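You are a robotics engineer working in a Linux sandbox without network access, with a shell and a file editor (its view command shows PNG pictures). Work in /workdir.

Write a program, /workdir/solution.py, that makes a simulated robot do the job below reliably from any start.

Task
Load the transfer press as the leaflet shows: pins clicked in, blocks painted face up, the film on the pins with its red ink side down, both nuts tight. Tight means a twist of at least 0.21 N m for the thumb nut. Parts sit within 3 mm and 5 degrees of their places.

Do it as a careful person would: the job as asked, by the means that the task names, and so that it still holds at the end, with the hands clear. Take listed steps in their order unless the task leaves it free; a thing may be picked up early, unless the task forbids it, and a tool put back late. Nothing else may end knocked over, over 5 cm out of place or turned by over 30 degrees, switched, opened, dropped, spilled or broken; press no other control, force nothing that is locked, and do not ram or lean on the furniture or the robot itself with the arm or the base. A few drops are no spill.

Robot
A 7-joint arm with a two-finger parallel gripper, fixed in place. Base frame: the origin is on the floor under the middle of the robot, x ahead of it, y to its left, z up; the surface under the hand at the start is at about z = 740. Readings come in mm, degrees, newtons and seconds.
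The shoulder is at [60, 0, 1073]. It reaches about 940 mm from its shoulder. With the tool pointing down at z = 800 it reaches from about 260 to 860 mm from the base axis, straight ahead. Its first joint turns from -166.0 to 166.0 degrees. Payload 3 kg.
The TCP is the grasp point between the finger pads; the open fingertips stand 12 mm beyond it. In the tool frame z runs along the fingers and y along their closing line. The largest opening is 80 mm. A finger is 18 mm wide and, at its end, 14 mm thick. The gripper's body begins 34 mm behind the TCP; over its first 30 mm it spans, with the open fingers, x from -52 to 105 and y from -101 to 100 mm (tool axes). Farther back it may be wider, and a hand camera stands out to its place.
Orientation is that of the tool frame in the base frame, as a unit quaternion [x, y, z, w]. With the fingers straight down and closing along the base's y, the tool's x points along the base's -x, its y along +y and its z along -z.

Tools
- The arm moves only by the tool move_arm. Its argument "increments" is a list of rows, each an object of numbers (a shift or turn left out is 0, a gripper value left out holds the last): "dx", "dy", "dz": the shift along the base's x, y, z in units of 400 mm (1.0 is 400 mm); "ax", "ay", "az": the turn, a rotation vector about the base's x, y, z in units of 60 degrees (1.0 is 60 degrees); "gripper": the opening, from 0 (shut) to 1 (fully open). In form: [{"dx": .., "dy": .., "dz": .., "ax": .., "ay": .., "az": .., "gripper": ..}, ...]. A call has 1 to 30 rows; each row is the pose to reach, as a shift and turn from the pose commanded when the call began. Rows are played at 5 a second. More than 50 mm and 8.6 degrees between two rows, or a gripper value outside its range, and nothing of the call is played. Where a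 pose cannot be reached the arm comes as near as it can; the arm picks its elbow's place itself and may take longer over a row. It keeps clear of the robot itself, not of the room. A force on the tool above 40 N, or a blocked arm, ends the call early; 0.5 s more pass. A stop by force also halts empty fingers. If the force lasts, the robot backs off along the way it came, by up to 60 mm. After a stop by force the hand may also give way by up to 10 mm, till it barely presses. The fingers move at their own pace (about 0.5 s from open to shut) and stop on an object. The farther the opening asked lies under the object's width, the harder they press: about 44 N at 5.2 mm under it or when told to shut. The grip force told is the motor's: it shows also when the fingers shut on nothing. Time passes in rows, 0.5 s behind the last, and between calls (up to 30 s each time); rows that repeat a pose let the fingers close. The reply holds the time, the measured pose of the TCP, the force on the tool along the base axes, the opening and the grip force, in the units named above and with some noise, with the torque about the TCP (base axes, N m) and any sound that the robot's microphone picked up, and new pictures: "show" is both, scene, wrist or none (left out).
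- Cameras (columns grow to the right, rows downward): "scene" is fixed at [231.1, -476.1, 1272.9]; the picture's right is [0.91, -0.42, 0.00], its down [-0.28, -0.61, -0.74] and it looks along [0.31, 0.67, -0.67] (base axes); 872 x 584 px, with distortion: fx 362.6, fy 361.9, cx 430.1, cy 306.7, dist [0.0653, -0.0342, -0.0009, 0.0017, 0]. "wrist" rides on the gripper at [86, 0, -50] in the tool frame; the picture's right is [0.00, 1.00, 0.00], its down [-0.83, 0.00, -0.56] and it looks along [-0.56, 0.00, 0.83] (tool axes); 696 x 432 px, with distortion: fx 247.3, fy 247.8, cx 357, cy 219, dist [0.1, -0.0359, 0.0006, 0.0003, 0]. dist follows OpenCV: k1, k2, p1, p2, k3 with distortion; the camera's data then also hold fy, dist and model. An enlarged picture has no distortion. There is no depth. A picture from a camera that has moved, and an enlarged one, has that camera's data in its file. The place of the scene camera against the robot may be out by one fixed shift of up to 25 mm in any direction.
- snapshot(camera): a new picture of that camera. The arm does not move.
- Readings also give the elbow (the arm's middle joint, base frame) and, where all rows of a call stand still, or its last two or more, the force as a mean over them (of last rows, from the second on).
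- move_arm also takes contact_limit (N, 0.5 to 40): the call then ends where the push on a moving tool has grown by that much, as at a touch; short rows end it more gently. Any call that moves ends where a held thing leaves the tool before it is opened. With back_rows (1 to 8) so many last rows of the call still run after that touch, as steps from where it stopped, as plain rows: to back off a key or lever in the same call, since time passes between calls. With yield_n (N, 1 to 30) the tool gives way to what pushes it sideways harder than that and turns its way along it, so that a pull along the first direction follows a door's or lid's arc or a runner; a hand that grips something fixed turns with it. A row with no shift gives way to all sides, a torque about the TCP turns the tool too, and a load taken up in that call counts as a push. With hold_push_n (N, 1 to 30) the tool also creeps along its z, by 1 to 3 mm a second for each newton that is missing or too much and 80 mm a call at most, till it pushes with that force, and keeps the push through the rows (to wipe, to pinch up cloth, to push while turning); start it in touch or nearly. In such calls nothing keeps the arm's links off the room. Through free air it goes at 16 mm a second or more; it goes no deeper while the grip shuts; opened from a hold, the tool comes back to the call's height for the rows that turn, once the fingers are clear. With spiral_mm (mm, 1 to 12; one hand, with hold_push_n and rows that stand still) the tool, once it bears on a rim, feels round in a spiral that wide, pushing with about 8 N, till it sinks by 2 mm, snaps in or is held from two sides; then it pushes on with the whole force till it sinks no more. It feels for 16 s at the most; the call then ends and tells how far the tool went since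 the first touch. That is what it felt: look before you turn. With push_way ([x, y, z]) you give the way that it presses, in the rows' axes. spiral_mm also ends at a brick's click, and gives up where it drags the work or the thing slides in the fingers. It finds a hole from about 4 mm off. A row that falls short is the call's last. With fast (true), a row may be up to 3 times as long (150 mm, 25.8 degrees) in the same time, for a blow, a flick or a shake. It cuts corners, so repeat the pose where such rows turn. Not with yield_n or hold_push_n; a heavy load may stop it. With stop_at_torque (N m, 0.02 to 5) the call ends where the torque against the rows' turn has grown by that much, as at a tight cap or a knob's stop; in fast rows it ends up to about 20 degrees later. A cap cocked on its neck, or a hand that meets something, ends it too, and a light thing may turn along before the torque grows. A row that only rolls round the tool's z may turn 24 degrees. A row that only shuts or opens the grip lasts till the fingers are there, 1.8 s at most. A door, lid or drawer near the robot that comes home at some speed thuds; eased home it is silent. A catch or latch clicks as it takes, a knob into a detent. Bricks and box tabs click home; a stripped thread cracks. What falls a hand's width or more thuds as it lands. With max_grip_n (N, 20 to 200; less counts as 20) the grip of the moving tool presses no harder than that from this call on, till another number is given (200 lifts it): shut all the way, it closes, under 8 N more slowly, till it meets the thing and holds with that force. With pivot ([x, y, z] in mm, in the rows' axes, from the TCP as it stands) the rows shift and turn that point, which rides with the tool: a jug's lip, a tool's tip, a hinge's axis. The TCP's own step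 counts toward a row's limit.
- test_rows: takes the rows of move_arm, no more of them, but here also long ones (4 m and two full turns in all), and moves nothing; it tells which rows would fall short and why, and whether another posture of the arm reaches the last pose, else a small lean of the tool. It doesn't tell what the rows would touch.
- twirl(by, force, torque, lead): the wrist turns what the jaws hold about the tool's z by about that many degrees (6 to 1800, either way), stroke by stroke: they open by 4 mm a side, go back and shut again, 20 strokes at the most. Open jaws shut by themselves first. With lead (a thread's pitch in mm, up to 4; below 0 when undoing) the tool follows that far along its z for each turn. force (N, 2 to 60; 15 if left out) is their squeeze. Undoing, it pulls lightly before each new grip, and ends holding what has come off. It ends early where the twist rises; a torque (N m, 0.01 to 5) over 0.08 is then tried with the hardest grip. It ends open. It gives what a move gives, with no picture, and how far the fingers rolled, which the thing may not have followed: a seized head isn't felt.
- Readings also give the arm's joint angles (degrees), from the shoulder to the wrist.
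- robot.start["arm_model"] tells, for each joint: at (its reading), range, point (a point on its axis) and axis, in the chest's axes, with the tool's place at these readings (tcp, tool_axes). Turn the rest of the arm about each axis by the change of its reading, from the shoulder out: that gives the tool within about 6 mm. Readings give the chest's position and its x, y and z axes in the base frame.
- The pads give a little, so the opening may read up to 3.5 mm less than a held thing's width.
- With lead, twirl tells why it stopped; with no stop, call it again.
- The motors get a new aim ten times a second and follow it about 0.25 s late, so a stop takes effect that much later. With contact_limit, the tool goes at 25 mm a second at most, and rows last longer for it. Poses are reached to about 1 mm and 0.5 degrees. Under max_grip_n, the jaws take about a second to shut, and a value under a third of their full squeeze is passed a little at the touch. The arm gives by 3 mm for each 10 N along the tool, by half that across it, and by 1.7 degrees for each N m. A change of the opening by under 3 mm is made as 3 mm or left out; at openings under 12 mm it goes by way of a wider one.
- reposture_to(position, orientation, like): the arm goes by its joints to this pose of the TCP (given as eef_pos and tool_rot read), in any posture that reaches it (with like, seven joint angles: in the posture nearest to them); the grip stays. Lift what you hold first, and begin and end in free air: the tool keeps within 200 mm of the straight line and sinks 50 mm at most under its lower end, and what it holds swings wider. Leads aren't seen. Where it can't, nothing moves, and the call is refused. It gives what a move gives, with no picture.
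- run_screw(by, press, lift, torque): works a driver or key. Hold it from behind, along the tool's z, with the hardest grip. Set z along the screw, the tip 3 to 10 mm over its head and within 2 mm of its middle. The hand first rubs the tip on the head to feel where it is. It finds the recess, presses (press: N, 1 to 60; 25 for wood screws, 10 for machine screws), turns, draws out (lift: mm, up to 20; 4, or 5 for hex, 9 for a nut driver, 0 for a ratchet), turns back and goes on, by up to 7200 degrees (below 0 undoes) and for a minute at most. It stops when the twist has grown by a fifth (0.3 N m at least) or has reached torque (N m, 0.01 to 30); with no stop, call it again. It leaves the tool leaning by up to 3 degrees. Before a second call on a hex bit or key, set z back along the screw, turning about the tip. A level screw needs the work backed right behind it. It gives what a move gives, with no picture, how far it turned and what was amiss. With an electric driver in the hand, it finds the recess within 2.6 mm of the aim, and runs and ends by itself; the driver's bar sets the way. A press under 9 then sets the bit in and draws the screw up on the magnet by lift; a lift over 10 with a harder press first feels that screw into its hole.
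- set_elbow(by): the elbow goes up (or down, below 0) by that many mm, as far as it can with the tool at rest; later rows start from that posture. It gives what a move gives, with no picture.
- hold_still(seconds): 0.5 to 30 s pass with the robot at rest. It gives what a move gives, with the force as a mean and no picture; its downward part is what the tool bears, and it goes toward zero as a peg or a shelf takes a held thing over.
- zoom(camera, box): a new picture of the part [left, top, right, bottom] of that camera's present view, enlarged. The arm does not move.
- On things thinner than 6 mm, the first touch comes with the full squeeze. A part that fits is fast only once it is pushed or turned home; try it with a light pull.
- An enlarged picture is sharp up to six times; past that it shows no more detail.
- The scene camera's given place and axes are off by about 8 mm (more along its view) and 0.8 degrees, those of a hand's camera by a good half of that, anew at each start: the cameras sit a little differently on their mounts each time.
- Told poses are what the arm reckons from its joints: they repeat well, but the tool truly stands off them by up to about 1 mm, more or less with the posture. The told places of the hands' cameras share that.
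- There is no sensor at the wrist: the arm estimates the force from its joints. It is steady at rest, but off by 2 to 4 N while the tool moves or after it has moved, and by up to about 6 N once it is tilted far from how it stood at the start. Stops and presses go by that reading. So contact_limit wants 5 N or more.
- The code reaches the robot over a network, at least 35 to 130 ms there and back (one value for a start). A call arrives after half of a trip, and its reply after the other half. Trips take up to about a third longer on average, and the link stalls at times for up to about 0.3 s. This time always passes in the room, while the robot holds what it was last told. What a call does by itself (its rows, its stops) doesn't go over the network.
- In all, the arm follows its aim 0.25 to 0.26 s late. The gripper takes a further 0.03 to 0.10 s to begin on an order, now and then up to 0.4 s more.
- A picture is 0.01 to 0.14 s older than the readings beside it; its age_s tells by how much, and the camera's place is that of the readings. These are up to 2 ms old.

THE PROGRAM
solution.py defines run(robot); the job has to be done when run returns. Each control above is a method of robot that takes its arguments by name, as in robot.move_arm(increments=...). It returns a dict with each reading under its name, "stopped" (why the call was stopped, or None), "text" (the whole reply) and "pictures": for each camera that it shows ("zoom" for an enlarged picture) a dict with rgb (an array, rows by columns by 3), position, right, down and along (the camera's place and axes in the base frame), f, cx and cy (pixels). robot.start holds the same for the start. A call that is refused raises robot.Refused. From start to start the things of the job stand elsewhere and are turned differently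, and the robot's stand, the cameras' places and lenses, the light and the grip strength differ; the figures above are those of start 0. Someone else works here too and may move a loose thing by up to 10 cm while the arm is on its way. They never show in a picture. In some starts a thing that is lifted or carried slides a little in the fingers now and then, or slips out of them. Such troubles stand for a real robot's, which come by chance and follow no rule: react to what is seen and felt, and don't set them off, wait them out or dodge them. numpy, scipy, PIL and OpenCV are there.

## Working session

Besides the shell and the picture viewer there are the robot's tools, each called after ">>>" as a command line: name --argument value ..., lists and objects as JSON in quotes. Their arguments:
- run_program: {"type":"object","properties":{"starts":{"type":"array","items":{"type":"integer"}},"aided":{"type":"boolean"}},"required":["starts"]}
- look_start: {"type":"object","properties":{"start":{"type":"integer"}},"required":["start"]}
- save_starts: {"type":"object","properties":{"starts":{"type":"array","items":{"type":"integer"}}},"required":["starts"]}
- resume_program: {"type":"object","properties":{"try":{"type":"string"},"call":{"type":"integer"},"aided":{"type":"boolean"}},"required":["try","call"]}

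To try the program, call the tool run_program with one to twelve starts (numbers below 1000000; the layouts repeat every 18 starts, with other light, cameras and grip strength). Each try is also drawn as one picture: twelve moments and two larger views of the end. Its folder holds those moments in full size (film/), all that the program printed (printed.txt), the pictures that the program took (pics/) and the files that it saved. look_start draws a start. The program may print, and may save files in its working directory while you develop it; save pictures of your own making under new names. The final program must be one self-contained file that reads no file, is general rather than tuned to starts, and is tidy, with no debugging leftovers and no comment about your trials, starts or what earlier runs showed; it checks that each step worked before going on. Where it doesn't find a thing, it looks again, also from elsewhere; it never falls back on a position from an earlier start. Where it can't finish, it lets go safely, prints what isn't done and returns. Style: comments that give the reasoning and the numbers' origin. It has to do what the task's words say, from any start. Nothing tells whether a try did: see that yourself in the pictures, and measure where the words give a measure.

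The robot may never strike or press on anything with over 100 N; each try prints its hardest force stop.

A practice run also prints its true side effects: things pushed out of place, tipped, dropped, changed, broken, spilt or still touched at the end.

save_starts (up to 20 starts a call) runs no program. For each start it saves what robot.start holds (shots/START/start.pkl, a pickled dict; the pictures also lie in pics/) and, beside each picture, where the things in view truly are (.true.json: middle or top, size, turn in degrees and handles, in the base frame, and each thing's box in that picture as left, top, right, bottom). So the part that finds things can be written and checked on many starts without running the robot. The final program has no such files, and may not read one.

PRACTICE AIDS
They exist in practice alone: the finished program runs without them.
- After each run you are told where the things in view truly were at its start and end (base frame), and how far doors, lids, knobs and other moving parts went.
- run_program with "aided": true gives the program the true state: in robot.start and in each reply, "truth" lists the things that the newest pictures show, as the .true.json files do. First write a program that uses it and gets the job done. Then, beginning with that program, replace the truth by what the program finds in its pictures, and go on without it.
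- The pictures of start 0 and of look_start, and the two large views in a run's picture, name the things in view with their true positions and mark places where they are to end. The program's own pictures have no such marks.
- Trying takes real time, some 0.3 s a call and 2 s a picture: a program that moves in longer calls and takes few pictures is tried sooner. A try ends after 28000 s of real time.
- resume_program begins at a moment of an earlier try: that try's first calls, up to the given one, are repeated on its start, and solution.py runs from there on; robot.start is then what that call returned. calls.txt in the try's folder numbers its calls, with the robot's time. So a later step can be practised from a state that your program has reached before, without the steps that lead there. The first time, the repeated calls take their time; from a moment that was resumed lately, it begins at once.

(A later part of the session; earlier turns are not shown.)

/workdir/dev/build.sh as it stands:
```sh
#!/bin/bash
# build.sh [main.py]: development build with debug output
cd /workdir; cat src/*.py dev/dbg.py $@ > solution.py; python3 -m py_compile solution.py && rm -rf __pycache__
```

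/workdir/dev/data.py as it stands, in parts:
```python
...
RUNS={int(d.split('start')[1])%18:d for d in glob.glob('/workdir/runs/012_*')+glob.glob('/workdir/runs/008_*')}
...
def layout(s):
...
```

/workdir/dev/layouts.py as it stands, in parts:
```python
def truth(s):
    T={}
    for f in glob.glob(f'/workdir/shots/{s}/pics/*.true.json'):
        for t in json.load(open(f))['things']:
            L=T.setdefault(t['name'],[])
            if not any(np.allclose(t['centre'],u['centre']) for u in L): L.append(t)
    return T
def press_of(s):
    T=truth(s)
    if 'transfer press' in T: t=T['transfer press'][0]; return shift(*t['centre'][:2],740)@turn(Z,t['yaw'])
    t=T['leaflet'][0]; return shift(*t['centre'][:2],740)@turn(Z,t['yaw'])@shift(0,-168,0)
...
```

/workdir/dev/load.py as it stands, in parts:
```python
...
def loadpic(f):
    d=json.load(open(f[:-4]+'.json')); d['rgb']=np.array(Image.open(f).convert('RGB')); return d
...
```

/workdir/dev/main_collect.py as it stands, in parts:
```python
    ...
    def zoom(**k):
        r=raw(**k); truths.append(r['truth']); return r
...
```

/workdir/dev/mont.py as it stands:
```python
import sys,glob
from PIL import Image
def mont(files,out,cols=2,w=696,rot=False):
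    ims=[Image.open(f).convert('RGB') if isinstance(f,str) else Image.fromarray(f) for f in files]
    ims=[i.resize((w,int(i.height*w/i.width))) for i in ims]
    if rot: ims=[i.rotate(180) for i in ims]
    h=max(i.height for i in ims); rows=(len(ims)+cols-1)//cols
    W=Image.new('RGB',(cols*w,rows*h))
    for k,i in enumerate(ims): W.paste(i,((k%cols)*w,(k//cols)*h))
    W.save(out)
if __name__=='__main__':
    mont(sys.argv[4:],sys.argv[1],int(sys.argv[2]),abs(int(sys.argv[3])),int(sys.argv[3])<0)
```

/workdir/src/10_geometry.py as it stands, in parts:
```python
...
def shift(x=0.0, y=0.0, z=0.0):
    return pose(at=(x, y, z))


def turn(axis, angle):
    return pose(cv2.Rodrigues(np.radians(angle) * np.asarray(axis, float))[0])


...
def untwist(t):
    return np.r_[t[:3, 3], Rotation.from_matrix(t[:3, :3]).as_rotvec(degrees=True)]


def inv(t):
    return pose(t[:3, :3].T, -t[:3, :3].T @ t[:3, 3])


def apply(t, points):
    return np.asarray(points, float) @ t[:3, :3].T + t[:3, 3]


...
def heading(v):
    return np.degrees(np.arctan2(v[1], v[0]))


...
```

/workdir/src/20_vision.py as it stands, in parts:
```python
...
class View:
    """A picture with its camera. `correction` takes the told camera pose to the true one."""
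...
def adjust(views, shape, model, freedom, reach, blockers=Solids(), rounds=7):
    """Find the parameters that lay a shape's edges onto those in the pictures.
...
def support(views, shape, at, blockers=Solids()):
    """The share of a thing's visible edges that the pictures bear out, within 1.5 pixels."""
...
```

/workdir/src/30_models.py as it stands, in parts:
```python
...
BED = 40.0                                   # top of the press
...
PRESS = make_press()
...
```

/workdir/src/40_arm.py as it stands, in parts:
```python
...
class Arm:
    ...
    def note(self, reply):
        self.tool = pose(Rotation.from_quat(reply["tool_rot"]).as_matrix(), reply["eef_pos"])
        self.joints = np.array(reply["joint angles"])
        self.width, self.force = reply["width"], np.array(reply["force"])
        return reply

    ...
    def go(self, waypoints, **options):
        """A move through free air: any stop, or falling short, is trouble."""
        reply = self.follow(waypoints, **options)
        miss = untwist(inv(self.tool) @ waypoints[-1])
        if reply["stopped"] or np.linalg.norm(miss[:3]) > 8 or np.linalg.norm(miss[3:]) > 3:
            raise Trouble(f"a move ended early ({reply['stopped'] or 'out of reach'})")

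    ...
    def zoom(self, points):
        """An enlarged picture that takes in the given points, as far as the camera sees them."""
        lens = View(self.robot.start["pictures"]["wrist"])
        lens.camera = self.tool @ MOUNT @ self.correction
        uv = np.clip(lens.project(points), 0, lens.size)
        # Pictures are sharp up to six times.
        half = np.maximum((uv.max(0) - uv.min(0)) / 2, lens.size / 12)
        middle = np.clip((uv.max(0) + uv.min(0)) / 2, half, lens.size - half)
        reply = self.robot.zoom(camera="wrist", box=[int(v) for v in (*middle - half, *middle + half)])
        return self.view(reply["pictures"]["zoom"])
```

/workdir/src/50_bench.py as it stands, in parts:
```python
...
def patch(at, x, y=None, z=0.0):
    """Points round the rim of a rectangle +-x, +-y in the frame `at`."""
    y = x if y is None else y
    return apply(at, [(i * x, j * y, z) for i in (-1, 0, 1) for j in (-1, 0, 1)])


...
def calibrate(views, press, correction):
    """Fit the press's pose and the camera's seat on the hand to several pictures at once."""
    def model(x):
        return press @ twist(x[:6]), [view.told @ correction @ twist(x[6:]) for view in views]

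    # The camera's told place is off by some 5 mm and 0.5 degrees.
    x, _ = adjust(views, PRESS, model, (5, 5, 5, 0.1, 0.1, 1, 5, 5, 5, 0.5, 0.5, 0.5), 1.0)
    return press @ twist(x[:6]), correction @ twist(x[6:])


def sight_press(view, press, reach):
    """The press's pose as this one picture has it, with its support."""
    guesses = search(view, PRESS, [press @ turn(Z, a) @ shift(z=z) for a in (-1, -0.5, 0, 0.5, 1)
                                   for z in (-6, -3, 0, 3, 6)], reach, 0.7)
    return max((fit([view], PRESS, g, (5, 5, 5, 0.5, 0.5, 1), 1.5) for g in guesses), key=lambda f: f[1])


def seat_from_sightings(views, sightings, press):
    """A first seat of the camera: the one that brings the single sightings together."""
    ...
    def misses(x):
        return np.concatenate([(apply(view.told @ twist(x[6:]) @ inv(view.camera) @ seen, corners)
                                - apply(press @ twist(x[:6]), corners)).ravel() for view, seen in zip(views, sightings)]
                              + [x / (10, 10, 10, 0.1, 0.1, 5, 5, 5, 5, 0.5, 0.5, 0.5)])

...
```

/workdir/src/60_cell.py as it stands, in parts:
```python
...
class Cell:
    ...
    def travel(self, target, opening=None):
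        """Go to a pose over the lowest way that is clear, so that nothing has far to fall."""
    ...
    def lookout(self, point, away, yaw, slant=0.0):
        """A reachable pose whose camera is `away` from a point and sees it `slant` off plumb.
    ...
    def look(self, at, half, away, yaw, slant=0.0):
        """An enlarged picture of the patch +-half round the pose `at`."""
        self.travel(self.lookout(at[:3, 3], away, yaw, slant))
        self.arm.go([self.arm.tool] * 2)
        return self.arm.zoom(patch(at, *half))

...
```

```bash
cd /workdir; cat src/60_cell.py dev/exp.py dev/dbg.py dev/load.py dev/data.py dev/main_exp.py dev/main_collect.py; cat /tmp/d.py
```

```text
# ---------------------------------------------------------------------------------------------
# The robot at the bench: what stands where, and getting about without touching it.
# ---------------------------------------------------------------------------------------------

def hand_down(yaw, lean=0.0, roll=0.0):
    """A tool pose whose camera looks along `yaw`. Leaning raises the camera's side."""
    return turn(Z, yaw) @ turn(Y, lean) @ turn(X, roll) @ DOWN


class Cell:
    def __init__(self, robot):
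        self.robot, self.arm = robot, Arm(robot)
        self.press = None
        self.things = {}                     # name: (shape, pose)
        self.held = None                     # (shape, pose in the tool frame)

    def obstacles(self, without=()):
        solids = (PRESS.solids + ROOM).moved(self.press)
        for name, (shape, at) in self.things.items():
            if name not in without:
                solids += shape.solids.moved(at)
        return solids

    def posture(self, tool, obstacles, joints=None):
        """Joints for a tool pose at which wrist and forearm touch nothing; or None."""
        kinematics = self.arm.kinematics
        joints = kinematics.natural(tool) if joints is None else kinematics.solve(tool, joints)
        if joints is None or (kinematics.links(joints).gaps(obstacles + kinematics.BODY).min() < 5
                              or PALM.moved(tool).gaps(kinematics.BODY).min() < 20):
            return None
        return joints

    def travel(self, target, opening=None):
        """Go to a pose over the lowest way that is clear, so that nothing has far to fall."""
        arm, obstacles = self.arm, self.obstacles()
        body = PALM + fingers(arm.width) + fingers(arm.width if opening is None else opening)
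        if self.held:
            body += self.held[0].solids.moved(self.held[1])
        goal = self.posture(target, obstacles)
        if goal is None:
            raise Trouble("a pose is out of reach")
        # The hand turns as it would if all joints ran evenly, which is the way that they allow.
        count = max(steps_between(arm.tool, target, 30, 7), int(np.abs(goal - arm.joints).max() / 8))
        parts = np.arange(1, count + 1) / count
        turns = [arm.kinematics.forward(arm.joints + p * (goal - arm.joints))[0] for p in parts[:-1]] + [target]
        wanted = min(15, *(body.moved(t).gaps(obstacles).min() - 1 for t in (arm.tool, target)))
        start, end = arm.tool[:3, 3], target[:3, 3]
        for height in [None, *np.arange(max(start[2], end[2]), 1200, 20)]:
            a, b = (start, end) if height is None else (np.r_[start[:2], height], np.r_[end[:2], height])
            way = [pose(t[:3, :3], a + p * (b - a)) for t, p in zip(turns, parts)]
            way = [pose(arm.tool[:3, :3], a), *way, target]
            if self.way_is_clear(way, body, obstacles, wanted):
                return arm.go(way[1 if height is None else 0:] + [target], opening=opening)
        # No straight way: rise, and let the joints find one.
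        height = max(start[2], end[2], 1100)
        arm.go([pose(arm.tool[:3, :3], np.r_[start[:2], height])], opening=opening)
        self.reposture(pose(target[:3, :3], np.r_[end[:2], height]), goal)
        return arm.go([target, target])

    def way_is_clear(self, way, body, obstacles, wanted):
        poses = [between(a, b, (i + 1) / n) for a, b in zip([self.arm.tool] + way, way)
                 for n in [steps_between(a, b, 20, 8)] for i in range(n)]
        if any(body.moved(t).gaps(obstacles).min() < wanted for t in poses):
            return False
        joints = self.arm.joints
        for t in poses[::2]:
            joints = self.posture(t, obstacles, joints)
            if joints is None:
                return False
        return True

    def reposture(self, target, like):
        try:
            self.arm.note(self.robot.reposture_to(
                position=target[:3, 3].tolist(), like=like.tolist(),
                orientation=Rotation.from_matrix(target[:3, :3]).as_quat().tolist()))
        except self.robot.Refused as refusal:
            raise Trouble(f"the arm cannot change its posture ({refusal})")

    def lookout(self, point, away, yaw, slant=0.0):
        """A reachable pose whose camera is `away` from a point and sees it `slant` off plumb.

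        The camera looks along `yaw` if it can, else as near to that as it can."""
        obstacles = self.obstacles()
        hand = PALM + fingers(80)
        choices = itertools.product((0, 40, 80, 140), range(-180, 180, 20), (0, 15, 30, 45))
        for back, off, more in sorted(choices, key=lambda c: c[0] + abs(c[1]) / 2 + 3 * c[2]):
            # At a lean of 34 degrees the camera looks straight down; less spares the reach.
            tool = hand_down(yaw + off, 20 - slant - more)
            eye = point + (away + back) * (turn(Z, yaw + off) @ turn(Y, -slant - more))[:3, 2]
            tool[:3, 3] = eye - tool[:3, :3] @ MOUNT[:3, 3]
            if (slant + more <= 50 and self.arm.kinematics.may_reach(tool)
                    and hand.moved(tool).gaps(obstacles).min() > 20 and self.posture(tool, obstacles) is not None):
                return tool
        raise Trouble("there is no place to look from")

    def look(self, at, half, away, yaw, slant=0.0):
        """An enlarged picture of the patch +-half round the pose `at`."""
        self.travel(self.lookout(at[:3, 3], away, yaw, slant))
        self.arm.go([self.arm.tool] * 2)
        return self.arm.zoom(patch(at, *half))

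    @property
    def facing(self):
        return heading(self.press[:3, 1])

    def find_press(self):
        arm, start = self.arm, self.robot.start["pictures"]
        self.press, score = spot_press(arm.view(start["wrist"]))
        if score < 0.7:
            self.press, score = max((self.press, score), spot_press(View(start["scene"])), key=lambda f: f[1])
        # Failing that, look round from high above everything.
        for yaw in (45, 0, 90, -45, -90):
            if score > 0.6:
                break
            arm.go([shift(z=1150 - arm.tool[2, 3]) @ arm.tool])
            above = turn(Z, yaw) @ shift(480, 0, 1150) @ DOWN
            self.reposture(above, arm.kinematics.natural(above))
            self.press, score = spot_press(arm.snapshot())
        if score <= 0.6:
            raise Trouble("the press is nowhere in sight")
        self.press[2, 3] = BENCH_Z
        # Until the bench has been looked over, all beside the press counts as tall as the film.
        self.things["unseen"] = (Shape([box((-420, -130), (-220, 200), (0, 160))]), self.press)
        views, sightings = [], []
        for yaw, slant in ((0, 0), (70, 20), (0, 35), (-70, 20), (-140, 0)):
            view = self.look(self.press @ shift(z=BED + 15), (150, 75), 270, self.facing + yaw, slant)
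            seen, score = sight_press(view, self.press, 15 if views else 60)
            if score > 0.6:
                if not views:
                    self.press = pose(turn(Z, heading(seen[:3, 0]))[:3, :3], (*seen[:2, 3], BENCH_Z))
                views.append(view)
                sightings.append(seen)
        if len(views) < 3:
            raise Trouble("the press could not be made out from close by")
        self.press, arm.correction = calibrate(views, *seat_from_sightings(views, sightings, self.press))
        dbg("calibrated", untwist(self.press), untwist(arm.correction), [support([v], PRESS, self.press) for v in views])
        dbg("  per view", np.array([untwist(inv(self.press @ shift(z=BED)) @ fit([v], PRESS, self.press, (1, 1, 1, .1, .1, .1), .5)[0] @ shift(z=BED))[:3] for v in views]).ravel())
def show(c,tag,r):
    dbg(tag,'tcp',apply(inv(c.press),c.arm.tool[:3,3]),'F',r['force'],'T',r['ft_torque'],'w',r['width'],'g',r['grasp_force'],'stop',r['stopped'],'|',[l for l in r['text'].split('\n') if l.split(':')[0] not in STD and l!=r['stopped']])
STD=['clock', 'eef_pos', 'tool_rot', 'force', 'mean force', 'ft_torque', 'width', 'grasp_force', 'joint angles', 'elbow', "joints allow a turn about the tool's z of", 'chest position', 'chest axes','truth']
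def rel(c,at): 
    r=inv(c.press)@at; return np.r_[r[:3,3],heading(r[:3,0]),r[:3,2]]
def setup(robot):
    c=Cell(robot)
    if 'arm_model' in robot.start and robot.start['clock']==0: c.find_press(); del c.things['unseen']
    T={}
    for t in robot.start['truth']: T.setdefault(t['name'],[]).append(t)
    for n,S in (('fittings board',BOARD),('film holder',HOLDER),('press platen',PLATEN),('white painting block',BLOCK),('yellow painting block',BLOCK),('blue painting block',BLOCK),('thumb nut',NUT),('pressure collar',COLLAR)):
        for i,t in enumerate(T.get(n,[])): c.things[n.split()[0 if 'block' in n else 1]+(str(i) if S in(NUT,COLLAR) else '')]=(S,shift(*t['centre'])@turn(Z,t['yaw']))
    t=T['mounted film'][0]; c.things['film']=(FILM,shift(*t['centre'])@turn(Z,t['yaw'])@turn(X,-t['tilt']))
    for i,t in enumerate(T['register pin']): c.things[f'pin{i}']=(PIN,shift(*t['centre'])@turn(Z,t['yaw'])@turn(Y,-90))
    return c
def see_pin(c,v,at):
    gs=search(v,PIN,[shift(*at[:3,3])@turn(Z,a)@turn(Y,90) for a in range(0,360,6)],8,.25,keep=6)
    return max((fit([v],PIN,g,(2,2,.3,0,0,5),1) for g in gs),key=lambda f:f[1])
def inhand(c,S,guess,free,half=25):
    a=c.arm; v=a.zoom(patch(a.tool@guess,half)); 
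    at,s=fit([v],S,v.tool@guess,free,2.5,axes=v.tool); h=inv(v.tool)@at
    dbg('inhand',s,untwist(h@inv(guess))[3:],h[:3,3]-guess[:3,3]); cv2.imwrite(f'h{len(IMS)}.png',draw(v,[(S,at)])[...,::-1]); IMS.append(1)
    return h
IMS=[]
def draw(view,items,up=1,gamma=.7):
    im=(255*(np.clip(view.image,0,255)/255)**gamma).astype('u1'); im=cv2.resize(im,None,fx=up,fy=up,interpolation=cv2.INTER_CUBIC)
    for it in items:
        shape,at=it[:2]; col=it[2] if len(it)>2 else (255,0,255)
        rows=visible_edges(view,shape,at,it[3] if len(it)>3 else Solids())
        for u,v in view.project(apply(at,rows[:,:3])):
            cv2.circle(im,(int(((u+.5)*up-.5)*16),int(((v+.5)*up-.5)*16)),14,col,-1,cv2.LINE_AA,4)
    return im
def do_pin(c,i):
    robot=c.robot; a=c.arm; P=c.press; name=f'pin{i}'
    at=c.things[name][1]
    v=c.look(shift(*at[:3,3]),(30,30),140,c.facing); at,s=see_pin(c,v,at); dbg('pin',rel(c,at),s)
    tool=pose(hand_down(heading(at[:3,2]))[:3,:3],at[:3,3]+Z*(TIP+1.5-7))
    if c.posture(tool,c.obstacles()) is None: tool=tool@turn(Z,180)
    c.travel(shift(z=30)@tool,26); a.settle(shift(z=10)@tool); del c.things[name]
    show(c,'down',a.follow([tool,tool],mm=3,contact_limit=8)); show(c,'grip',a.grip(0))
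    h=inv(a.tool)@at; h[1,3]=0
    a.go([shift(z=25)@a.tool]*2); h=inhand(c,PIN,h,(2,.3,2,.5,5,1)); c.held=(PIN,h)
    spot=P@shift(116,-42,47)@turn(Z,90+235)@turn(Y,90)
    for k in (1,):
        tool=spot@turn(Z,0)@inv(h)
        # roll the pin about its axis so that the tool is upright
        tool=min((spot@turn(Z,r)@inv(h) for r in range(0,360)),key=lambda t:t[2,2])
    c.travel(shift(z=12)@tool); a.settle(shift(z=4)@tool)
    show(c,'lay',a.follow([shift(z=-2)@tool],mm=1,contact_limit=5)); show(c,'open',a.grip(19)); c.held=None
    a.zoom(patch(spot,30))
    show(c,'open',a.grip(28)); a.go([shift(z=30)@a.tool],mm=10)
    for k in range(3):
        v=a.zoom(patch(spot,30)); at,s=see_pin(c,v,spot); dbg('laid',rel(c,at),s); robot.hold_still(seconds=3)
    lean=62; R=hand_down(heading(at[:3,2]),lean)
    up=TIP*np.cos(np.radians(lean))+9*np.sin(np.radians(lean))+1-7
    tool=pose(R[:3,:3],at[:3,3]+Z*up+7.5*at[:3,2])
    c.travel(shift(z=25)@tool,24); v=a.zoom(patch(spot,30)); at2,s=fit([v],PIN,at,(2,2,.3,0,0,5),2); dbg('again',rel(c,at2),s)
    a.settle(shift(z=8)@tool)
    show(c,'down',a.follow([tool,tool],mm=3,contact_limit=8)); show(c,'grip',a.grip(0))
    h=inv(a.tool)@at; h[1,3]=0
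    a.go([shift(z=25)@a.tool]*2); h=inhand(c,PIN,h,(2,.3,2,.5,5,1)); c.held=(PIN,h)
    seat=P@shift(*PIN_HOLES[i],49)
    tool=min((seat@turn(Z,r)@inv(h) for r in range(0,360)),key=lambda t:abs((heading(-t[:3,0])-c.facing-(-15,15)[1-i]+180)%360-180))
    c.travel(shift(z=16)@tool); h=inhand(c,PIN,h,(2,.3,2,.5,5,1))
    v=a.zoom(patch(P@shift(0,0,40),135,60)); P2,s=fit([v],PRESS,P,(1,1,1,0,0,.1),1.5,PIN.solids.moved(a.tool@h)); dbg('local',s,untwist(inv(P)@P2))
    a.settle(shift(z=13)@tool); a.zoom(patch(seat,25))
    show(c,'in',a.follow([shift(z=-2)@tool],mm=1,contact_limit=6)); dbg('depth left',(a.tool@h)[2,3]-seat[2,3]); a.zoom(patch(seat,25))
    for f in (12,20,30):
        show(c,f'push{f}',a.note(robot.move_arm(increments=a.rows([a.tool]*8),hold_push_n=f,push_way=[0,0,-1]))); dbg('depth left',(a.tool@h)[2,3]-seat[2,3])
    h=inhand(c,PIN,h,(2,.3,2,.5,5,1))
    show(c,'open',a.grip(24)); c.held=None; a.go([shift(z=30)@a.tool]*2,mm=10) if 0 else a.follow([shift(z=35)@a.tool],mm=10)
    v=c.look(seat,(25,25),140,c.facing,35); at,s=fit([v],PIN,seat,(1,1,2,2,2,0),2); dbg('seated',rel(c,at),s)
    c.things[name]=(PIN,seat)

import pickle as _pk, time as _time
np.set_printoptions(precision=2,suppress=True,linewidth=200)
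def dbg(*a):
    with open('dbg.txt','a') as f: print(file=f,*[np.round(x,2) if isinstance(x,(float,np.floating,list)) and not (isinstance(x,list) and x and isinstance(x[0],str)) else x for x in a])
import glob,sys,json,pickle
import numpy as np, cv2
from PIL import Image
np.set_printoptions(precision=2,suppress=True,linewidth=200)
sys.path.insert(0,'/workdir/dev')
from mont import mont
for _f in sorted(glob.glob('/workdir/src/*.py')): exec(compile(open(_f).read(),_f,'exec'))
def loadpic(f):
    d=json.load(open(f[:-4]+'.json')); d['rgb']=np.array(Image.open(f).convert('RGB')); return d
def draw(view,items,up=1,gamma=.7):
    im=(255*(np.clip(view.image,0,255)/255)**gamma).astype('u1'); im=cv2.resize(im,None,fx=up,fy=up,interpolation=cv2.INTER_CUBIC)
    for it in items:
        shape,at=it[:2]; col=it[2] if len(it)>2 else (255,0,255)
        rows=visible_edges(view,shape,at,it[3] if len(it)>3 else Solids())
        for u,v in view.project(apply(at,rows[:,:3])):
            cv2.circle(im,(int(((u+.5)*up-.5)*16),int(((v+.5)*up-.5)*16)),14,col,-1,cv2.LINE_AA,4)
    return im
exec(open('/workdir/dev/layouts.py').read())
RUNS={int(d.split('start')[1])%18:d for d in glob.glob('/workdir/runs/012_*')+glob.glob('/workdir/runs/008_*')}
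KINDS={'register pin':'pin','pressure collar':'collar','thumb nut':'nut','press platen':'platen','fittings board':'board','film holder':'holder','mounted film':'film','white painting block':'white','yellow painting block':'yellow','blue painting block':'blue'}
def layout(s):
    d=RUNS[s]; L=pickle.load(open(d+'/log.pkl','rb')); T=truth(s)
    for tr in L.get('truths',[]):
        for t in tr:
            M=T.setdefault(t['name'],[])
            if not any(np.allclose(t['centre'],u['centre'],atol=2) for u in M): M.append(t)
    L['T']={KINDS[k]:v for k,v in T.items() if k in KINDS}
    L['files']=sorted(glob.glob(d+'/pics/*zoom.png'))[5:]
    return L
def run(robot):
    c=setup(robot)
    _pk.dump(dict(press=c.press,corr=c.arm.correction),open('log.pkl','wb'))
    do_pin(c,0); do_pin(c,1)
def run(robot):
    c=Cell(robot); c.find_press(); out=[]
    raw=robot.zoom; truths=[robot.start['truth']]
    def zoom(**k):
        r=raw(**k); truths.append(r['truth']); return r
    robot.zoom=zoom
    for (x,y,hx,hy,yaw) in [(-265,-115,145,110,0),(-305,135,100,130,90),(-10,-135,150,90,0),(230,-120,150,105,0),(305,90,110,170,60)]:
        for dy,slant in((0,0),(60,20)):
            try:
                v=c.look(c.press@shift(x,y,8),(hx,hy),310,c.facing+yaw-dy*(1 if yaw else -1),slant); out.append(((x,y,hx,hy),dy)); 
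            except Trouble as e: print(x,y,e)
    c.look(c.press@shift(135,72,4)@turn(X,58)@shift(0,230,0),(60,40),300,c.facing,45)
    _pk.dump(dict(press=c.press,corr=c.arm.correction,zones=out,truths=truths),open('log.pkl','wb'))
exec(open('dev/load.py').read()); exec(open('dev/data.py').read())
import time
SH={'pin':PIN,'collar':COLLAR,'nut':NUT}
res=[]
for s in map(int,sys.argv[1:]):
    L=layout(s); P=L['press']; T=L['T']; t0=time.time()
    known=(PRESS.solids+ROOM).moved(P); big=Solids()
    for k,S in (('board',BOARD),('holder',HOLDER),('platen',PLATEN),('white',BLOCK),('yellow',BLOCK),('blue',BLOCK)):
        for t in T.get(k,[]): big+=S.solids.moved(shift(*t['centre'])@turn(Z,t['yaw']))
    if 'board' not in T: big+=BOARD.solids.moved(P@shift(-250,-110,8))
    t=T['film'][0]; film=FILM.solids.moved(shift(*t['centre'])@turn(Z,t['yaw'])@turn(X,-t['tilt']))
    blk=known+film
    seen={}
    for (z,dy),f in zip(L['zones'],L['files']):
        if z[0]>250: continue
        v=View(loadpic(f),L['corr']); at=P@shift(z[0],z[1],8)
        C=lumps(v,at,z[2:],(5,21),blk)
        for ci,p in enumerate(C):
            fl=floors_along(v.eye,p,known+big)
            r=[(*find_resting(v,S,p,fl,12,blk),k) for k,S in SH.items()]; r.sort(key=lambda x:-x[1]); at2,sc,k=r[0]
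            if at2 is None: continue
            m=min([(np.linalg.norm(at2[:3,3]-t['centre']),kk,i,t['tilt']) for kk in SH for i,t in enumerate(T[kk])])
            if m[0]<15 or sc>.45: print(s,z[:2],dy,f'c{ci}/{len(C)}',k,'%.2f/%.2f'%(sc,r[1][1]),'tilt %d'%tilt(at2),'OK' if m[1]==k and m[0]<2.5 else ('BAD',m,apply(inv(P),at2[:3,3]).round()),m[3]) if not(m[1]==k and m[0]<2.5 and sc>.6 and abs(tilt(at2)-m[3])<5) else None
            if m[1]==k and m[0]<2.5: seen.setdefault(m[1:3],[]).append(round(float(sc),2))
    print(s,'seen',len(seen),list(seen.values()),'time %.0f'%(time.time()-t0))
```

View /workdir/start0/pics/000_scene.png

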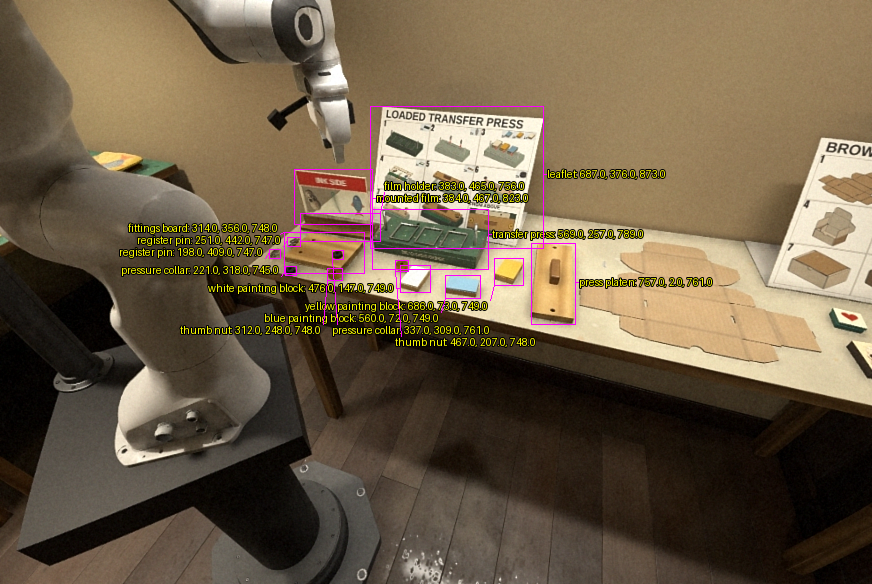

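```bash
cd /workdir; cat dev/layouts.py; cat > /tmp/l.py <<'E'
exec(open('dev/load.py').read()); exec(open('dev/data.py').read())
for s in range(18):
    L=layout(s); P=L['press']; T=L['T']; f=heading(P[:3,0]); o=[]
    for k in ('pin','collar','nut','white','yellow','blue'):
        for t in T.get(k,[]):
            p=apply(inv(P),t['centre']); o.append('%s(%d,%d,%d|%d%s)'%(k[0] if k!='blue' else 'B',*p.round(),(t['yaw']-f+180)%360-180,' t%d'%t['tilt'] if t['tilt']>3 else ''))
    print(s,' '.join(o))
E
python3 /tmp/l.py
```

```text
def truth(s):
    T={}
    for f in glob.glob(f'/workdir/shots/{s}/pics/*.true.json'):
        for t in json.load(open(f))['things']:
            L=T.setdefault(t['name'],[])
            if not any(np.allclose(t['centre'],u['centre']) for u in L): L.append(t)
    return T
def press_of(s):
    T=truth(s)
    if 'transfer press' in T: t=T['transfer press'][0]; return shift(*t['centre'][:2],740)@turn(Z,t['yaw'])
    t=T['leaflet'][0]; return shift(*t['centre'][:2],740)@turn(Z,t['yaw'])@shift(0,-168,0)
def start_of(s): return pickle.load(open(f'/workdir/shots/{s}/start.pkl','rb'))
0 p(-356,-90,7|-104 t90) p(-371,-151,7|-86 t90) c(-202,-125,21|177) c(-291,-199,5|-20) n(-177,-186,8|-121) n(-37,-106,8|-17) w(11,-143,9|-4) y(213,-49,9|170) B(124,-138,9|-86)
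1 p(-368,-166,7|15 t90) p(-383,-95,7|-123 t90) c(-304,-121,21|-139) c(-258,-146,21|163) n(-148,-101,8|-67) n(-26,-158,8|154) w(182,-156,9|-13) y(77,-123,9|-4) B(-98,-179,9|-2)
2 p(-134,-95,7|92 t90) p(-138,-173,7|164 t90) c(-6,-182,12|153 t90) c(-292,-139,21|-34) n(-389,-176,8|-84) n(-293,94,8|-77) w(21,-132,9|1) y(115,-175,9|-88) B(-75,-131,9|2)
3 p(-258,-185,8|155 t90) p(-153,-105,8|-111 t90) c(-278,-38,6|-161 t180) c(-386,-109,6|8) n(-139,-172,9|-167) n(6,-162,12|-58 t40) w(40,-122,9|-15) y(179,-144,9|-145) B(-74,-124,10|-10)
4 p(-375,-141,7|-151 t90) p(-288,146,6|-146 t90) c(-222,-89,20|-75) c(-140,-119,4|49) n(-368,-61,8|110) n(-121,-186,7|-33) w(-4,-134,8|10) y(66,-111,8|6) B(-69,-135,8|0)
5 p(-367,-162,7|117 t90) p(-124,-129,7|98 t90) c(-247,-71,21|-167) c(-308,-79,21|-45) n(97,-107,8|153) n(-383,-96,8|147) w(60,-139,9|22) y(181,-168,9|-56) B(-37,-140,9|-11)
6 p(-284,133,8|-70 t90) p(-375,-201,8|13 t90) c(-279,-202,6|67) c(-197,-67,22|135) n(-328,-79,25|-168) n(12,-171,13|38 t38) w(47,-146,10|0) y(177,-130,10|175) B(-36,-143,10|-2)
7 p(-9,-124,14|50 t90) p(-338,112,15|165 t90) c(-252,113,13|82) c(-268,-137,28|87) n(69,-103,15|-110) n(-373,-188,15|-3) w(163,-140,16|-133) y(65,-177,16|75) B(-79,-130,16|166)
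8 p(-131,-85,10|-44 t90) p(-270,-209,10|30 t90) c(-365,-90,8|-71) c(-140,-130,8|86) n(-262,-156,27|-74) n(-51,-183,11|-144) w(-3,-150,12|-157) y(161,-138,12|170) B(-99,-157,12|-178)
9 p(-312,-185,7|-14 t90) p(-370,-127,7|132 t90) c(-157,-172,11|-85 t90) c(-264,-194,4|-54) n(-308,88,7|43) n(-98,-178,7|-129) w(26,-121,8|-6) y(132,-116,8|112) B(-63,-144,8|5)
10 p(25,-194,6|119 t90) p(-94,-198,6|18 t90) c(-352,-65,5|-146) c(-303,103,5|166) n(-233,-179,12|69 t35) n(59,-116,7|-126) w(1,-128,8|-6) y(146,-119,8|-62) B(-111,-123,8|95)
11 p(8,-153,7|166 t90) p(-148,-94,7|-164 t90) c(-84,-90,5|77) c(-124,-185,5|96) n(-363,-103,8|160) n(131,-162,8|-110) w(83,-134,9|2) y(175,-170,9|153) B(-67,-139,9|0)
12 p(-269,185,7|57 t90) p(-327,111,7|-133 t90) c(-249,-196,5|9) c(-247,-101,21|-110) n(-37,-205,8|70) n(-343,-126,12|176 t36) w(6,-153,9|166) y(104,-140,9|82) B(-109,-124,9|156)
13 p(-269,-185,6|0 t90) p(-364,-140,6|78 t90) c(-136,-116,4|-99) c(-235,-197,4|90) n(-296,107,7|-111) n(-124,-165,7|71) w(3,-131,8|-28) y(109,-126,8|-125) B(-72,-134,8|0)
14 p(-388,-69,7|101 t90) p(-235,-200,6|135 t90) c(-120,-94,4|145) c(-190,-178,4|-29) n(-21,-151,7|-71) n(-281,-71,24|-117) w(18,-134,8|6) y(160,-129,8|-160) B(-103,-175,8|-169)
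15 p(-59,-81,6|0 t90) p(-135,-174,6|-63 t90) c(42,-122,4|71) c(-289,-158,21|141) n(-345,-159,24|-78) n(46,-193,7|155) w(180,-153,8|151) y(190,11,8|4) B(-59,-157,8|171)
16 p(-316,-201,7|-157 t90) p(-118,-146,7|72 t90) c(-287,-123,21|-122) c(-253,-199,5|134) n(-372,-79,8|0) n(-158,-138,12|-81 t35) w(45,-125,9|-14) y(158,-145,9|-150) B(-38,-160,9|23)
17 p(-283,103,6|-157 t90) p(-154,-99,6|51 t90) c(-28,-119,4|133) c(-139,-148,4|-64) n(-205,-108,23|-51) n(-348,-70,14|-92 t90) w(178,-131,8|-161) y(56,-142,8|115) B(-69,-160,8|-20)
```

```bash
cd /workdir; cat > /tmp/l.py <<'E'
exec(open('dev/load.py').read()); exec(open('dev/data.py').read())
for s in range(18):
    L=layout(s); P=L['press']; T=L['T']; Pt=press_of(s)
    print(s,RUNS[s][-12:],untwist(inv(Pt)@P),untwist(L['corr']),T['pin'][0]['centre'][2], 'transfer press' in truth(s))
E
python3 /tmp/l.py; grep -h -A1 calibrated runs/012_start25/dbg.txt runs/012_start26/dbg.txt
```

```text
0 /012_start18 [-0.39 -0.75 -0.23 -0.04  0.04  0.55] [ 3.31 -2.87 -1.95  0.21  0.42 -0.53] 747.0 True
1 /012_start19 [ 0.33 -0.42  0.06 -0.04 -0.04 -0.07] [-0.04 -3.28  6.46 -0.06  0.25 -0.3 ] 747.0 True
calibrated [569.   468.78 732.52  -0.02   0.   -45.05] [ 0.33  2.21 -3.17 -0.33 -0.03 -0.1 ] [0.84 0.72 0.69 0.88]
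  per view [-0.16 -0.15  0.24  0.11  0.18  0.11 -0.02  0.52 -0.23  0.18 -0.07  0.1 ]
--
calibrated [320.73 533.63 737.34  -0.02  -0.01   0.06] [ -1.89   2.78 -11.22   0.03   0.21  -0.1 ] [0.64 0.8  0.86]
  per view [ 0.21 -0.06 -0.34  0.04  0.3   0.12 -0.56 -0.14 -0.31]Traceback (most recent call last):
  File "/tmp/l.py", line 3, in <module>
    L=layout(s); P=L['press']; T=L['T']; Pt=press_of(s)
                                            ~~~~~~~~^^^
  File "<string>", line 11, in press_of
KeyError: 'leaflet'
```

```bash
cd /workdir; cat > /tmp/l.py <<'E'
exec(open('dev/load.py').read()); exec(open('dev/data.py').read())
for s in range(18):
    L=layout(s); P=L['press']; T=L['T']
    tp=[t for tr in L.get('truths',[]) for t in tr if t['name']=='transfer press'] or truth(s).get('transfer press')
    Pt=shift(*tp[0]['centre'][:2],740)@turn(Z,tp[0]['yaw'])
    print(s,RUNS[s][-12:],untwist(inv(Pt)@P),untwist(L['corr']),T['pin'][0]['centre'][2], tp[0]['centre'])
E
python3 /tmp/l.py; cat runs/012_start25/calls.txt | head -30
```

```text
0 /012_start18 [-0.39 -0.75 -0.23 -0.04  0.04  0.55] [ 3.31 -2.87 -1.95  0.21  0.42 -0.53] 747.0 [569.0, 257.0, 789.0]
1 /012_start19 [ 0.33 -0.42  0.06 -0.04 -0.04 -0.07] [-0.04 -3.28  6.46 -0.06  0.25 -0.3 ] 747.0 [320.0, 584.0, 789.0]
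1 7.5 s move_arm
2 8.5 s move_arm
3 8.6 s zoom
4 13.8 s move_arm
5 14.8 s move_arm
6 14.9 s zoom
7 18.5 s move_arm
8 19.5 s move_arm
9 19.6 s zoom
10 23.2 s move_arm
11 24.2 s move_arm
12 24.3 s zoom
13 27.8 s move_arm
14 28.8 s move_arm
15 28.9 s zoom
16 34.8 s move_arm
17 35.8 s move_arm
18 35.9 s zoom
19 39.0 s move_arm
20 40.0 s move_arm
21 40.1 s zoom
22 44.6 s move_arm
23 45.7 s move_arm
24 45.8 s zoom
25 50.9 s move_arm
26 51.9 s move_arm
27 52.9 s move_arm
28 53.0 s zoom
29 56.1 s move_arm
30 57.1 s move_armTraceback (most recent call last):
  File "/tmp/l.py", line 5, in <module>
    Pt=shift(*tp[0]['centre'][:2],740)@turn(Z,tp[0]['yaw'])
              ~~^^^
TypeError: 'NoneType' object is not subscriptable
```

```bash
cd /workdir; cat > /tmp/l.py <<'E'
exec(open('dev/load.py').read()); exec(open('dev/data.py').read())
for s in range(18):
    L=layout(s); P=L['press']; T=L['T']
    tp=[t for tr in L.get('truths',[]) for t in tr if t['name']=='transfer press'] or truth(s).get('transfer press')
    e=untwist(inv(shift(*tp[0]['centre'][:2],740)@turn(Z,tp[0]['yaw']))@P) if tp else P[2,3]-740
    print(s,RUNS[s][-12:],e,untwist(L['corr']),T['pin'][0]['centre'][2])
E
python3 /tmp/l.py; ls runs/012_start25/pics | head -30
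```

```text
0 /012_start18 [-0.39 -0.75 -0.23 -0.04  0.04  0.55] [ 3.31 -2.87 -1.95  0.21  0.42 -0.53] 747.0
1 /012_start19 [ 0.33 -0.42  0.06 -0.04 -0.04 -0.07] [-0.04 -3.28  6.46 -0.06  0.25 -0.3 ] 747.0
2 s/008_start2 0.3566965174550205 [ 3.14 -0.74 -0.24 -0.43 -0.09 -0.14] 747.0
3 s/008_start3 [-0.2   1.21 -0.37  0.04 -0.04  0.11] [ 0.96  0.3  -7.87  0.35  0.29 -0.15] 747.0
4 /012_start22 [ 1.35  0.43  0.81  0.01 -0.05 -0.59] [-0.59 -0.54  3.61  0.12 -0.33  0.12] 747.0
5 /012_start23 [-0.28  0.17 -0.05 -0.02 -0.   -0.24] [-0.01  0.81  2.15  0.02  0.14  0.14] 747.0
6 /012_start24 [-0.11 -1.12 -1.1  -0.07  0.01 -0.13] [-1.05 -4.54  3.64 -0.06  0.12 -0.  ] 747.0
7 /012_start25 [ 0.87 -0.86 -7.48 -0.02 -0.   -0.05] [ 0.33  2.21 -3.17 -0.33 -0.03 -0.1 ] 747.0
8 /012_start26 [ 0.73 -0.37 -2.66 -0.02 -0.01  0.06] [ -1.89   2.78 -11.22   0.03   0.21  -0.1 ] 747.0
9 s/008_start9 [ 0.65 -0.11  0.73  0.01 -0.04 -0.03] [-0.83  0.77  5.04 -0.13 -0.11 -0.24] 747.0
10 /012_start28 [ 1.63 -0.58  0.81 -0.03 -0.16  0.62] [-3.29 -1.04 -5.88  0.04  0.79 -0.29] 747.0
11 /012_start29 [ 0.28 -0.1  -0.1  -0.06 -0.01 -0.08] [-6.28 -1.96 -1.29 -0.11  0.16  0.  ] 747.0
12 /008_start12 0.10646380580453751 [ 2.86  2.84  7.59  0.62 -0.12 -0.29] 747.0
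13 /012_start31 [ 2.07 -0.31  0.97  0.01 -0.06  0.03] [-4.83 -0.69  1.83 -0.22 -0.23 -0.17] 747.0
14 /008_start14 0.6073328444192612 [ 2.23 -0.44  4.64  0.33 -0.13  0.25] 747.0
15 /012_start33 [-0.91  0.47  0.93  0.01 -0.09  0.37] [ 2.74 -1.2  -0.93  0.23  0.12 -0.44] 747.0
16 /012_start34 [-0.23 -0.05 -0.25 -0.01  0.06  0.09] [-2.13 -0.66  2.88  0.67  0.05  0.14] 747.0
17 /008_start17 [ 0.33  0.22  0.61 -0.02 -0.   -0.1 ] [-0.46 -1.21  3.73  0.35  0.03  0.31] 747.0
000_scene.json
000_scene.png
000_wrist.json
000_wrist.png
004_zoom.json
004_zoom.png
008_zoom.json
008_zoom.png
012_zoom.json
012_zoom.png
015_zoom.json
015_zoom.png
019_zoom.json
019_zoom.png
023_zoom.json
023_zoom.png
027_zoom.json
027_zoom.png
031_zoom.json
031_zoom.png
036_zoom.json
036_zoom.png
040_zoom.json
040_zoom.png
043_zoom.json
043_zoom.png
047_zoom.json
047_zoom.png
051_zoom.json
051_zoom.png
```

```bash
cd /workdir; python3 - <<'E'
import re
s=open('src/50_bench.py').read()
s=s.replace("x, _ = adjust(views, PRESS, model, (5, 5, 5, 0.1, 0.1, 1, 5, 5, 5, 0.5, 0.5, 0.5), 1.0)","x, _ = adjust(views, PRESS, model, (5, 5, 0.1, 0.03, 0.03, 1, 5, 5, 5, 0.5, 0.5, 0.5), 1.0)")
s=s.replace("x / (10, 10, 10, 0.1, 0.1, 5, 5, 5, 5, 0.5, 0.5, 0.5)","x / (10, 10, 0.03, 0.03, 0.03, 5, 5, 5, 5, 0.5, 0.5, 0.5)")
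open('src/50_bench.py','w').write(s)
E
cat > /tmp/l.py <<'E'
exec(open('dev/load.py').read()); exec(open('dev/data.py').read())
for s in range(18):
    L=layout(s); P=L['press'].copy(); T=L['T']; P[2,3]=740
    fs=sorted(glob.glob(RUNS[s]+'/pics/*zoom.png'))[:5]
    V=[];S=[];sc=[]
    for f in fs:
        v=View(loadpic(f)); seen,score=sight_press(v,P,15); sc.append(score)
        if score>.6: V.append(v); S.append(seen)
    P2,c=calibrate(V,*seat_from_sightings(V,S,P))
    print(s,untwist(inv(L['press'])@P2),untwist(c),np.array(sc),np.array([support([v],PRESS,P2) for v in V]))
    L2=pickle.load(open(RUNS[s]+'/log.pkl','rb')); L2['press2']=P2; L2['corr2']=c; pickle.dump(L2,open(RUNS[s]+'/log.pkl','wb'))
E
python3 /tmp/l.py
```

```text
0 [ 0.   -0.01  0.19 -0.    0.    0.  ] [ 3.33 -2.73 -2.11  0.22  0.42 -0.53] [0.86 0.85 0.92 0.81 0.86] [0.86 0.83 0.91 0.81 0.87]
1 [-0.01  0.   -0.06 -0.   -0.   -0.03] [-0.02 -3.32  6.52 -0.06  0.24 -0.27] [0.75 0.83 0.91 0.85 0.91] [0.75 0.82 0.87 0.81 0.91]
2 [ 0.    0.01 -0.3   0.   -0.    0.02] [ 3.1  -0.77  0.03 -0.41 -0.08 -0.15] [0.82 0.84 0.92 0.81 0.87] [0.82 0.85 0.92 0.81 0.86]
3 [ 0.02 -0.02  0.31  0.   -0.   -0.01] [ 1.    0.44 -8.12  0.35  0.28 -0.15] [0.82 0.84 0.92 0.79 0.89] [0.82 0.84 0.92 0.8  0.89]
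4 [ 0.01  0.08 -0.77  0.   -0.   -0.1 ] [-0.79 -1.11  4.3   0.09 -0.33  0.23] [0.89 0.85 0.9  0.86 0.91] [0.87 0.83 0.88 0.86 0.9 ]
5 [ 0.   -0.    0.04 -0.   -0.    0.  ] [0.   0.83 2.12 0.02 0.14 0.13] [0.8  0.82 0.9  0.82 0.88] [0.8  0.82 0.9  0.81 0.88]
6 [-0.03 -0.08  1.05 -0.   -0.    0.05] [-0.88 -3.55  2.74  0.06  0.11 -0.09] [0.83 0.82 0.89 0.81 0.89] [0.83 0.83 0.85 0.82 0.87]
7 [ 0.11 -0.37  7.46 -0.   -0.    0.01] [ -0.29   4.46 -10.1   -0.28   0.04  -0.09] [0.85 0.83 0.53 0.83 0.89] [0.85 0.82 0.82 0.89]
8 [-0.9  -0.23  2.66 -0.   -0.   -0.09] [ -1.32   5.04 -13.71   0.36   0.04  -0.06] [0.49 0.8  0.51 0.79 0.92] [0.84 0.82 0.92]
9 [-0.01  0.04 -0.66  0.   -0.    0.03] [-0.87  0.72  5.68 -0.09 -0.1  -0.26] [0.82 0.8  0.9  0.81 0.87] [0.81 0.81 0.87 0.8  0.87]
10 [-0.07  0.02 -0.74 -0.   -0.01  0.1 ] [-3.31 -1.   -5.25  0.1   0.82 -0.38] [0.86 0.83 0.91 0.82 0.87] [0.85 0.83 0.83 0.81 0.89]
11 [ 0.   -0.01  0.08 -0.   -0.   -0.01] [-6.26 -1.91 -1.36 -0.1   0.16  0.01] [0.79 0.83 0.9  0.84 0.92] [0.79 0.81 0.9  0.82 0.91]
12 [-0.    0.   -0.08 -0.    0.   -0.03] [ 2.88  2.82  7.67  0.63 -0.13 -0.26] [0.88 0.82 0.92 0.8  0.86] [0.88 0.82 0.92 0.8  0.86]
13 [-0.03  0.11 -0.93  0.   -0.    0.15] [-5.48 -1.28  2.66 -0.24 -0.08 -0.24] [0.84 0.82 0.89 0.82 0.87] [0.84 0.82 0.89 0.81 0.89]
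14 [ 0.02  0.09 -0.57 -0.   -0.    0.03] [ 2.04 -1.04  5.13  0.27 -0.09  0.22] [0.87 0.82 0.9  0.8  0.9 ] [0.87 0.82 0.89 0.8  0.89]
15 [ 0.19  0.05 -0.89  0.   -0.    0.52] [ 2.24 -1.43 -0.11  0.24  0.36 -0.89] [0.79 0.83 0.9  0.79 0.89] [0.76 0.81 0.8  0.79 0.89]
16 [ 0.01 -0.01  0.2  -0.    0.    0.03] [-2.16 -0.55  2.71  0.68  0.06  0.11] [0.82 0.79 0.89 0.81 0.88] [0.82 0.78 0.89 0.81 0.88]
17 [-0.01  0.02 -0.51 -0.    0.   -0.01] [-0.52 -1.36  4.17  0.37  0.05  0.32] [0.8  0.82 0.91 0.82 0.89] [0.8  0.81 0.9  0.81 0.88]
```

```bash
cd /workdir; python3 - <<'E'
s=open('src/50_bench.py').read()
s=s.replace("for z in (-6, -3, 0, 3, 6)]","for z in range(-16, 17, 4)]")
open('src/50_bench.py','w').write(s)
s=open('src/60_cell.py').read()
s=s.replace("""        for yaw, slant in ((0, 0), (70, 20), (0, 35), (-70, 20), (-140, 0)):
            view = self.look(self.press @ shift(z=BED + 15), (150, 75), 270, self.facing + yaw, slant)
""","""        # Views from several sides tell the camera's seat from the press's place; those from over
        # its two ends tell its heading from a roll of the camera.
        for x, yaw, slant in ((0, 0, 0), (70, 70, 20), (70, 0, 35), (-70, 0, 0), (-70, -70, 20), (0, -140, 0)):
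            self.travel(self.lookout(apply(self.press, (x, 0, BED + 15)), 270, self.facing + yaw, slant))
            view = arm.zoom(patch(self.press, 150, 75, BED + 15))
""")
s=s.replace("""        self.travel(self.lookout(at[:3, 3], away, yaw, slant))
        self.arm.go([self.arm.tool] * 2)
""","""        self.travel(self.lookout(at[:3, 3], away, yaw, slant))
""")
open('src/60_cell.py','w').write(s)
s=open('src/40_arm.py').read()
s=s.replace('''as far as the camera sees them."""
        lens''','''as far as the camera sees them."""
        # A picture is older than the readings, so the arm has to have come to rest.
        self.note(self.robot.hold_still(seconds=0.5))
        lens''')
open('src/40_arm.py','w').write(s)
E
cat > dev/data.py <<'E'
exec(open('/workdir/dev/layouts.py').read())
RUNS={int(d.split('start')[1])%18:d for d in glob.glob('/workdir/runs/012_*')+glob.glob('/workdir/runs/008_*')}
KINDS={'register pin':'pin','pressure collar':'collar','thumb nut':'nut','press platen':'platen','fittings board':'board','film holder':'holder','mounted film':'film','white painting block':'white','yellow painting block':'yellow','blue painting block':'blue'}
def layout(s):
    d=RUNS[s]; L=pickle.load(open(d+'/log.pkl','rb')); T=truth(s); L['press']=L['press2']; L['corr']=L['corr2']
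    for tr in L.get('truths',[]):
        for t in tr:
            M=T.setdefault(t['name'],[])
            if not any(np.allclose(t['centre'],u['centre'],atol=2) for u in M): M.append(t)
    L['T']={KINDS[k]:v for k,v in T.items() if k in KINDS}
    L['files']=sorted(glob.glob(d+'/pics/*zoom.png'))[5:]
    return L
E
dev/build.sh dev/exp.py dev/main_exp.py
```

```text
(no output)
```

>>> run_program --starts '[1]' --aided true

```text
start 1: the program crashed; ended at 61 s after 34 calls; force stops 1, the hardest at 40 N; side effects: tp pin0 is still touched; picture: runs/013_start1/film.png
truly, at the start (base frame, mm): white painting block middle [502.0, 427.0, 749.0], turned -14.0 degrees; yellow painting block middle [397.0, 460.0, 749.0], turned -5.0 degrees; blue painting block middle [222.0, 405.0, 749.0], turned -3.0 degrees; pressure collar middle [16.0, 463.0, 761.0], turned -140.0 degrees; pressure collar middle [62.0, 438.0, 761.0], turned 163.0 degrees; mounted film middle [48.0, 603.0, 823.0], turned 0.0 degrees; press platen middle [622.0, 665.0, 761.0], turned 74.0 degrees; register pin middle [-48.0, 418.0, 747.0], turned 15.0 degrees; thumb nut middle [172.0, 483.0, 748.0], turned -68.0 degrees; register pin middle [-63.0, 489.0, 747.0], turned -124.0 degrees; thumb nut middle [294.0, 426.0, 748.0], turned 154.0 degrees; fittings board middle [73.0, 478.0, 748.0], turned 0.0 degrees; film holder middle [48.0, 600.0, 756.0], turned 0.0 degrees; transfer press middle [320.0, 584.0, 789.0], turned 0.0 degrees; leaflet middle [320.0, 752.0, 873.0], turned 0.0 degrees
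truly, at the end (base frame, mm): white painting block middle [502.0, 427.0, 749.0], turned -14.0 degrees; yellow painting block middle [397.0, 460.0, 749.0], turned -5.0 degrees; blue painting block middle [222.0, 405.0, 749.0], turned -3.0 degrees; pressure collar middle [16.0, 463.0, 761.0], turned -140.0 degrees; pressure collar middle [62.0, 438.0, 761.0], turned 163.0 degrees; mounted film middle [48.0, 603.0, 823.0], turned 0.0 degrees; press platen middle [622.0, 665.0, 761.0], turned 74.0 degrees; register pin middle [259.0, 496.0, 799.0], turned 139.0 degrees; thumb nut middle [172.0, 483.0, 748.0], turned -68.0 degrees; register pin middle [-42.0, 538.0, 747.0], turned 146.0 degrees; thumb nut middle [294.0, 426.0, 748.0], turned 154.0 degrees; transfer press middle [320.0, 584.0, 789.0], turned 0.0 degrees; fittings board middle [73.0, 478.0, 748.0], turned 0.0 degrees; film holder middle [48.0, 600.0, 756.0], turned 0.0 degrees; leaflet middle [320.0, 752.0, 873.0], turned 0.0 degrees
truly, parts that move: brown mailer left inner wall turns from 90 (shut) to 0 (open) degrees: -0 at the start, -0 to -0 on the way, -0 at the end
Traceback (most recent call last):
  File "solution.py", line 1061, in run
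    do_pin(c,0); do_pin(c,1)
    ~~~~~~^^^^^
  File "solution.py", line 1032, in do_pin
    c.travel(shift(z=12)@tool); a.settle(shift(z=4)@tool)
    ~~~~~~~~^^^^^^^^^^^^^^^^^^
  File "solution.py", line 892, in travel
    return arm.go(way[1 if height is None else 0:] + [target], opening=opening)
           ~~~~~~^^^^^^^^^^^^^^^^^^^^^^^^^^^^^^^^^^^^^^^^^^^^^^^^^^^^^^^^^^^^^^
  File "solution.py", line 642, in go
    raise Trouble(f"a move ended early ({reply['stopped'] or 'out of reach'})")
<run_path>.Trouble: a move ended early (stopped in row 5: the force on the tool passed its limit at 40 N (the readings are from after the stop); the commanded pose is now the measured one)
```

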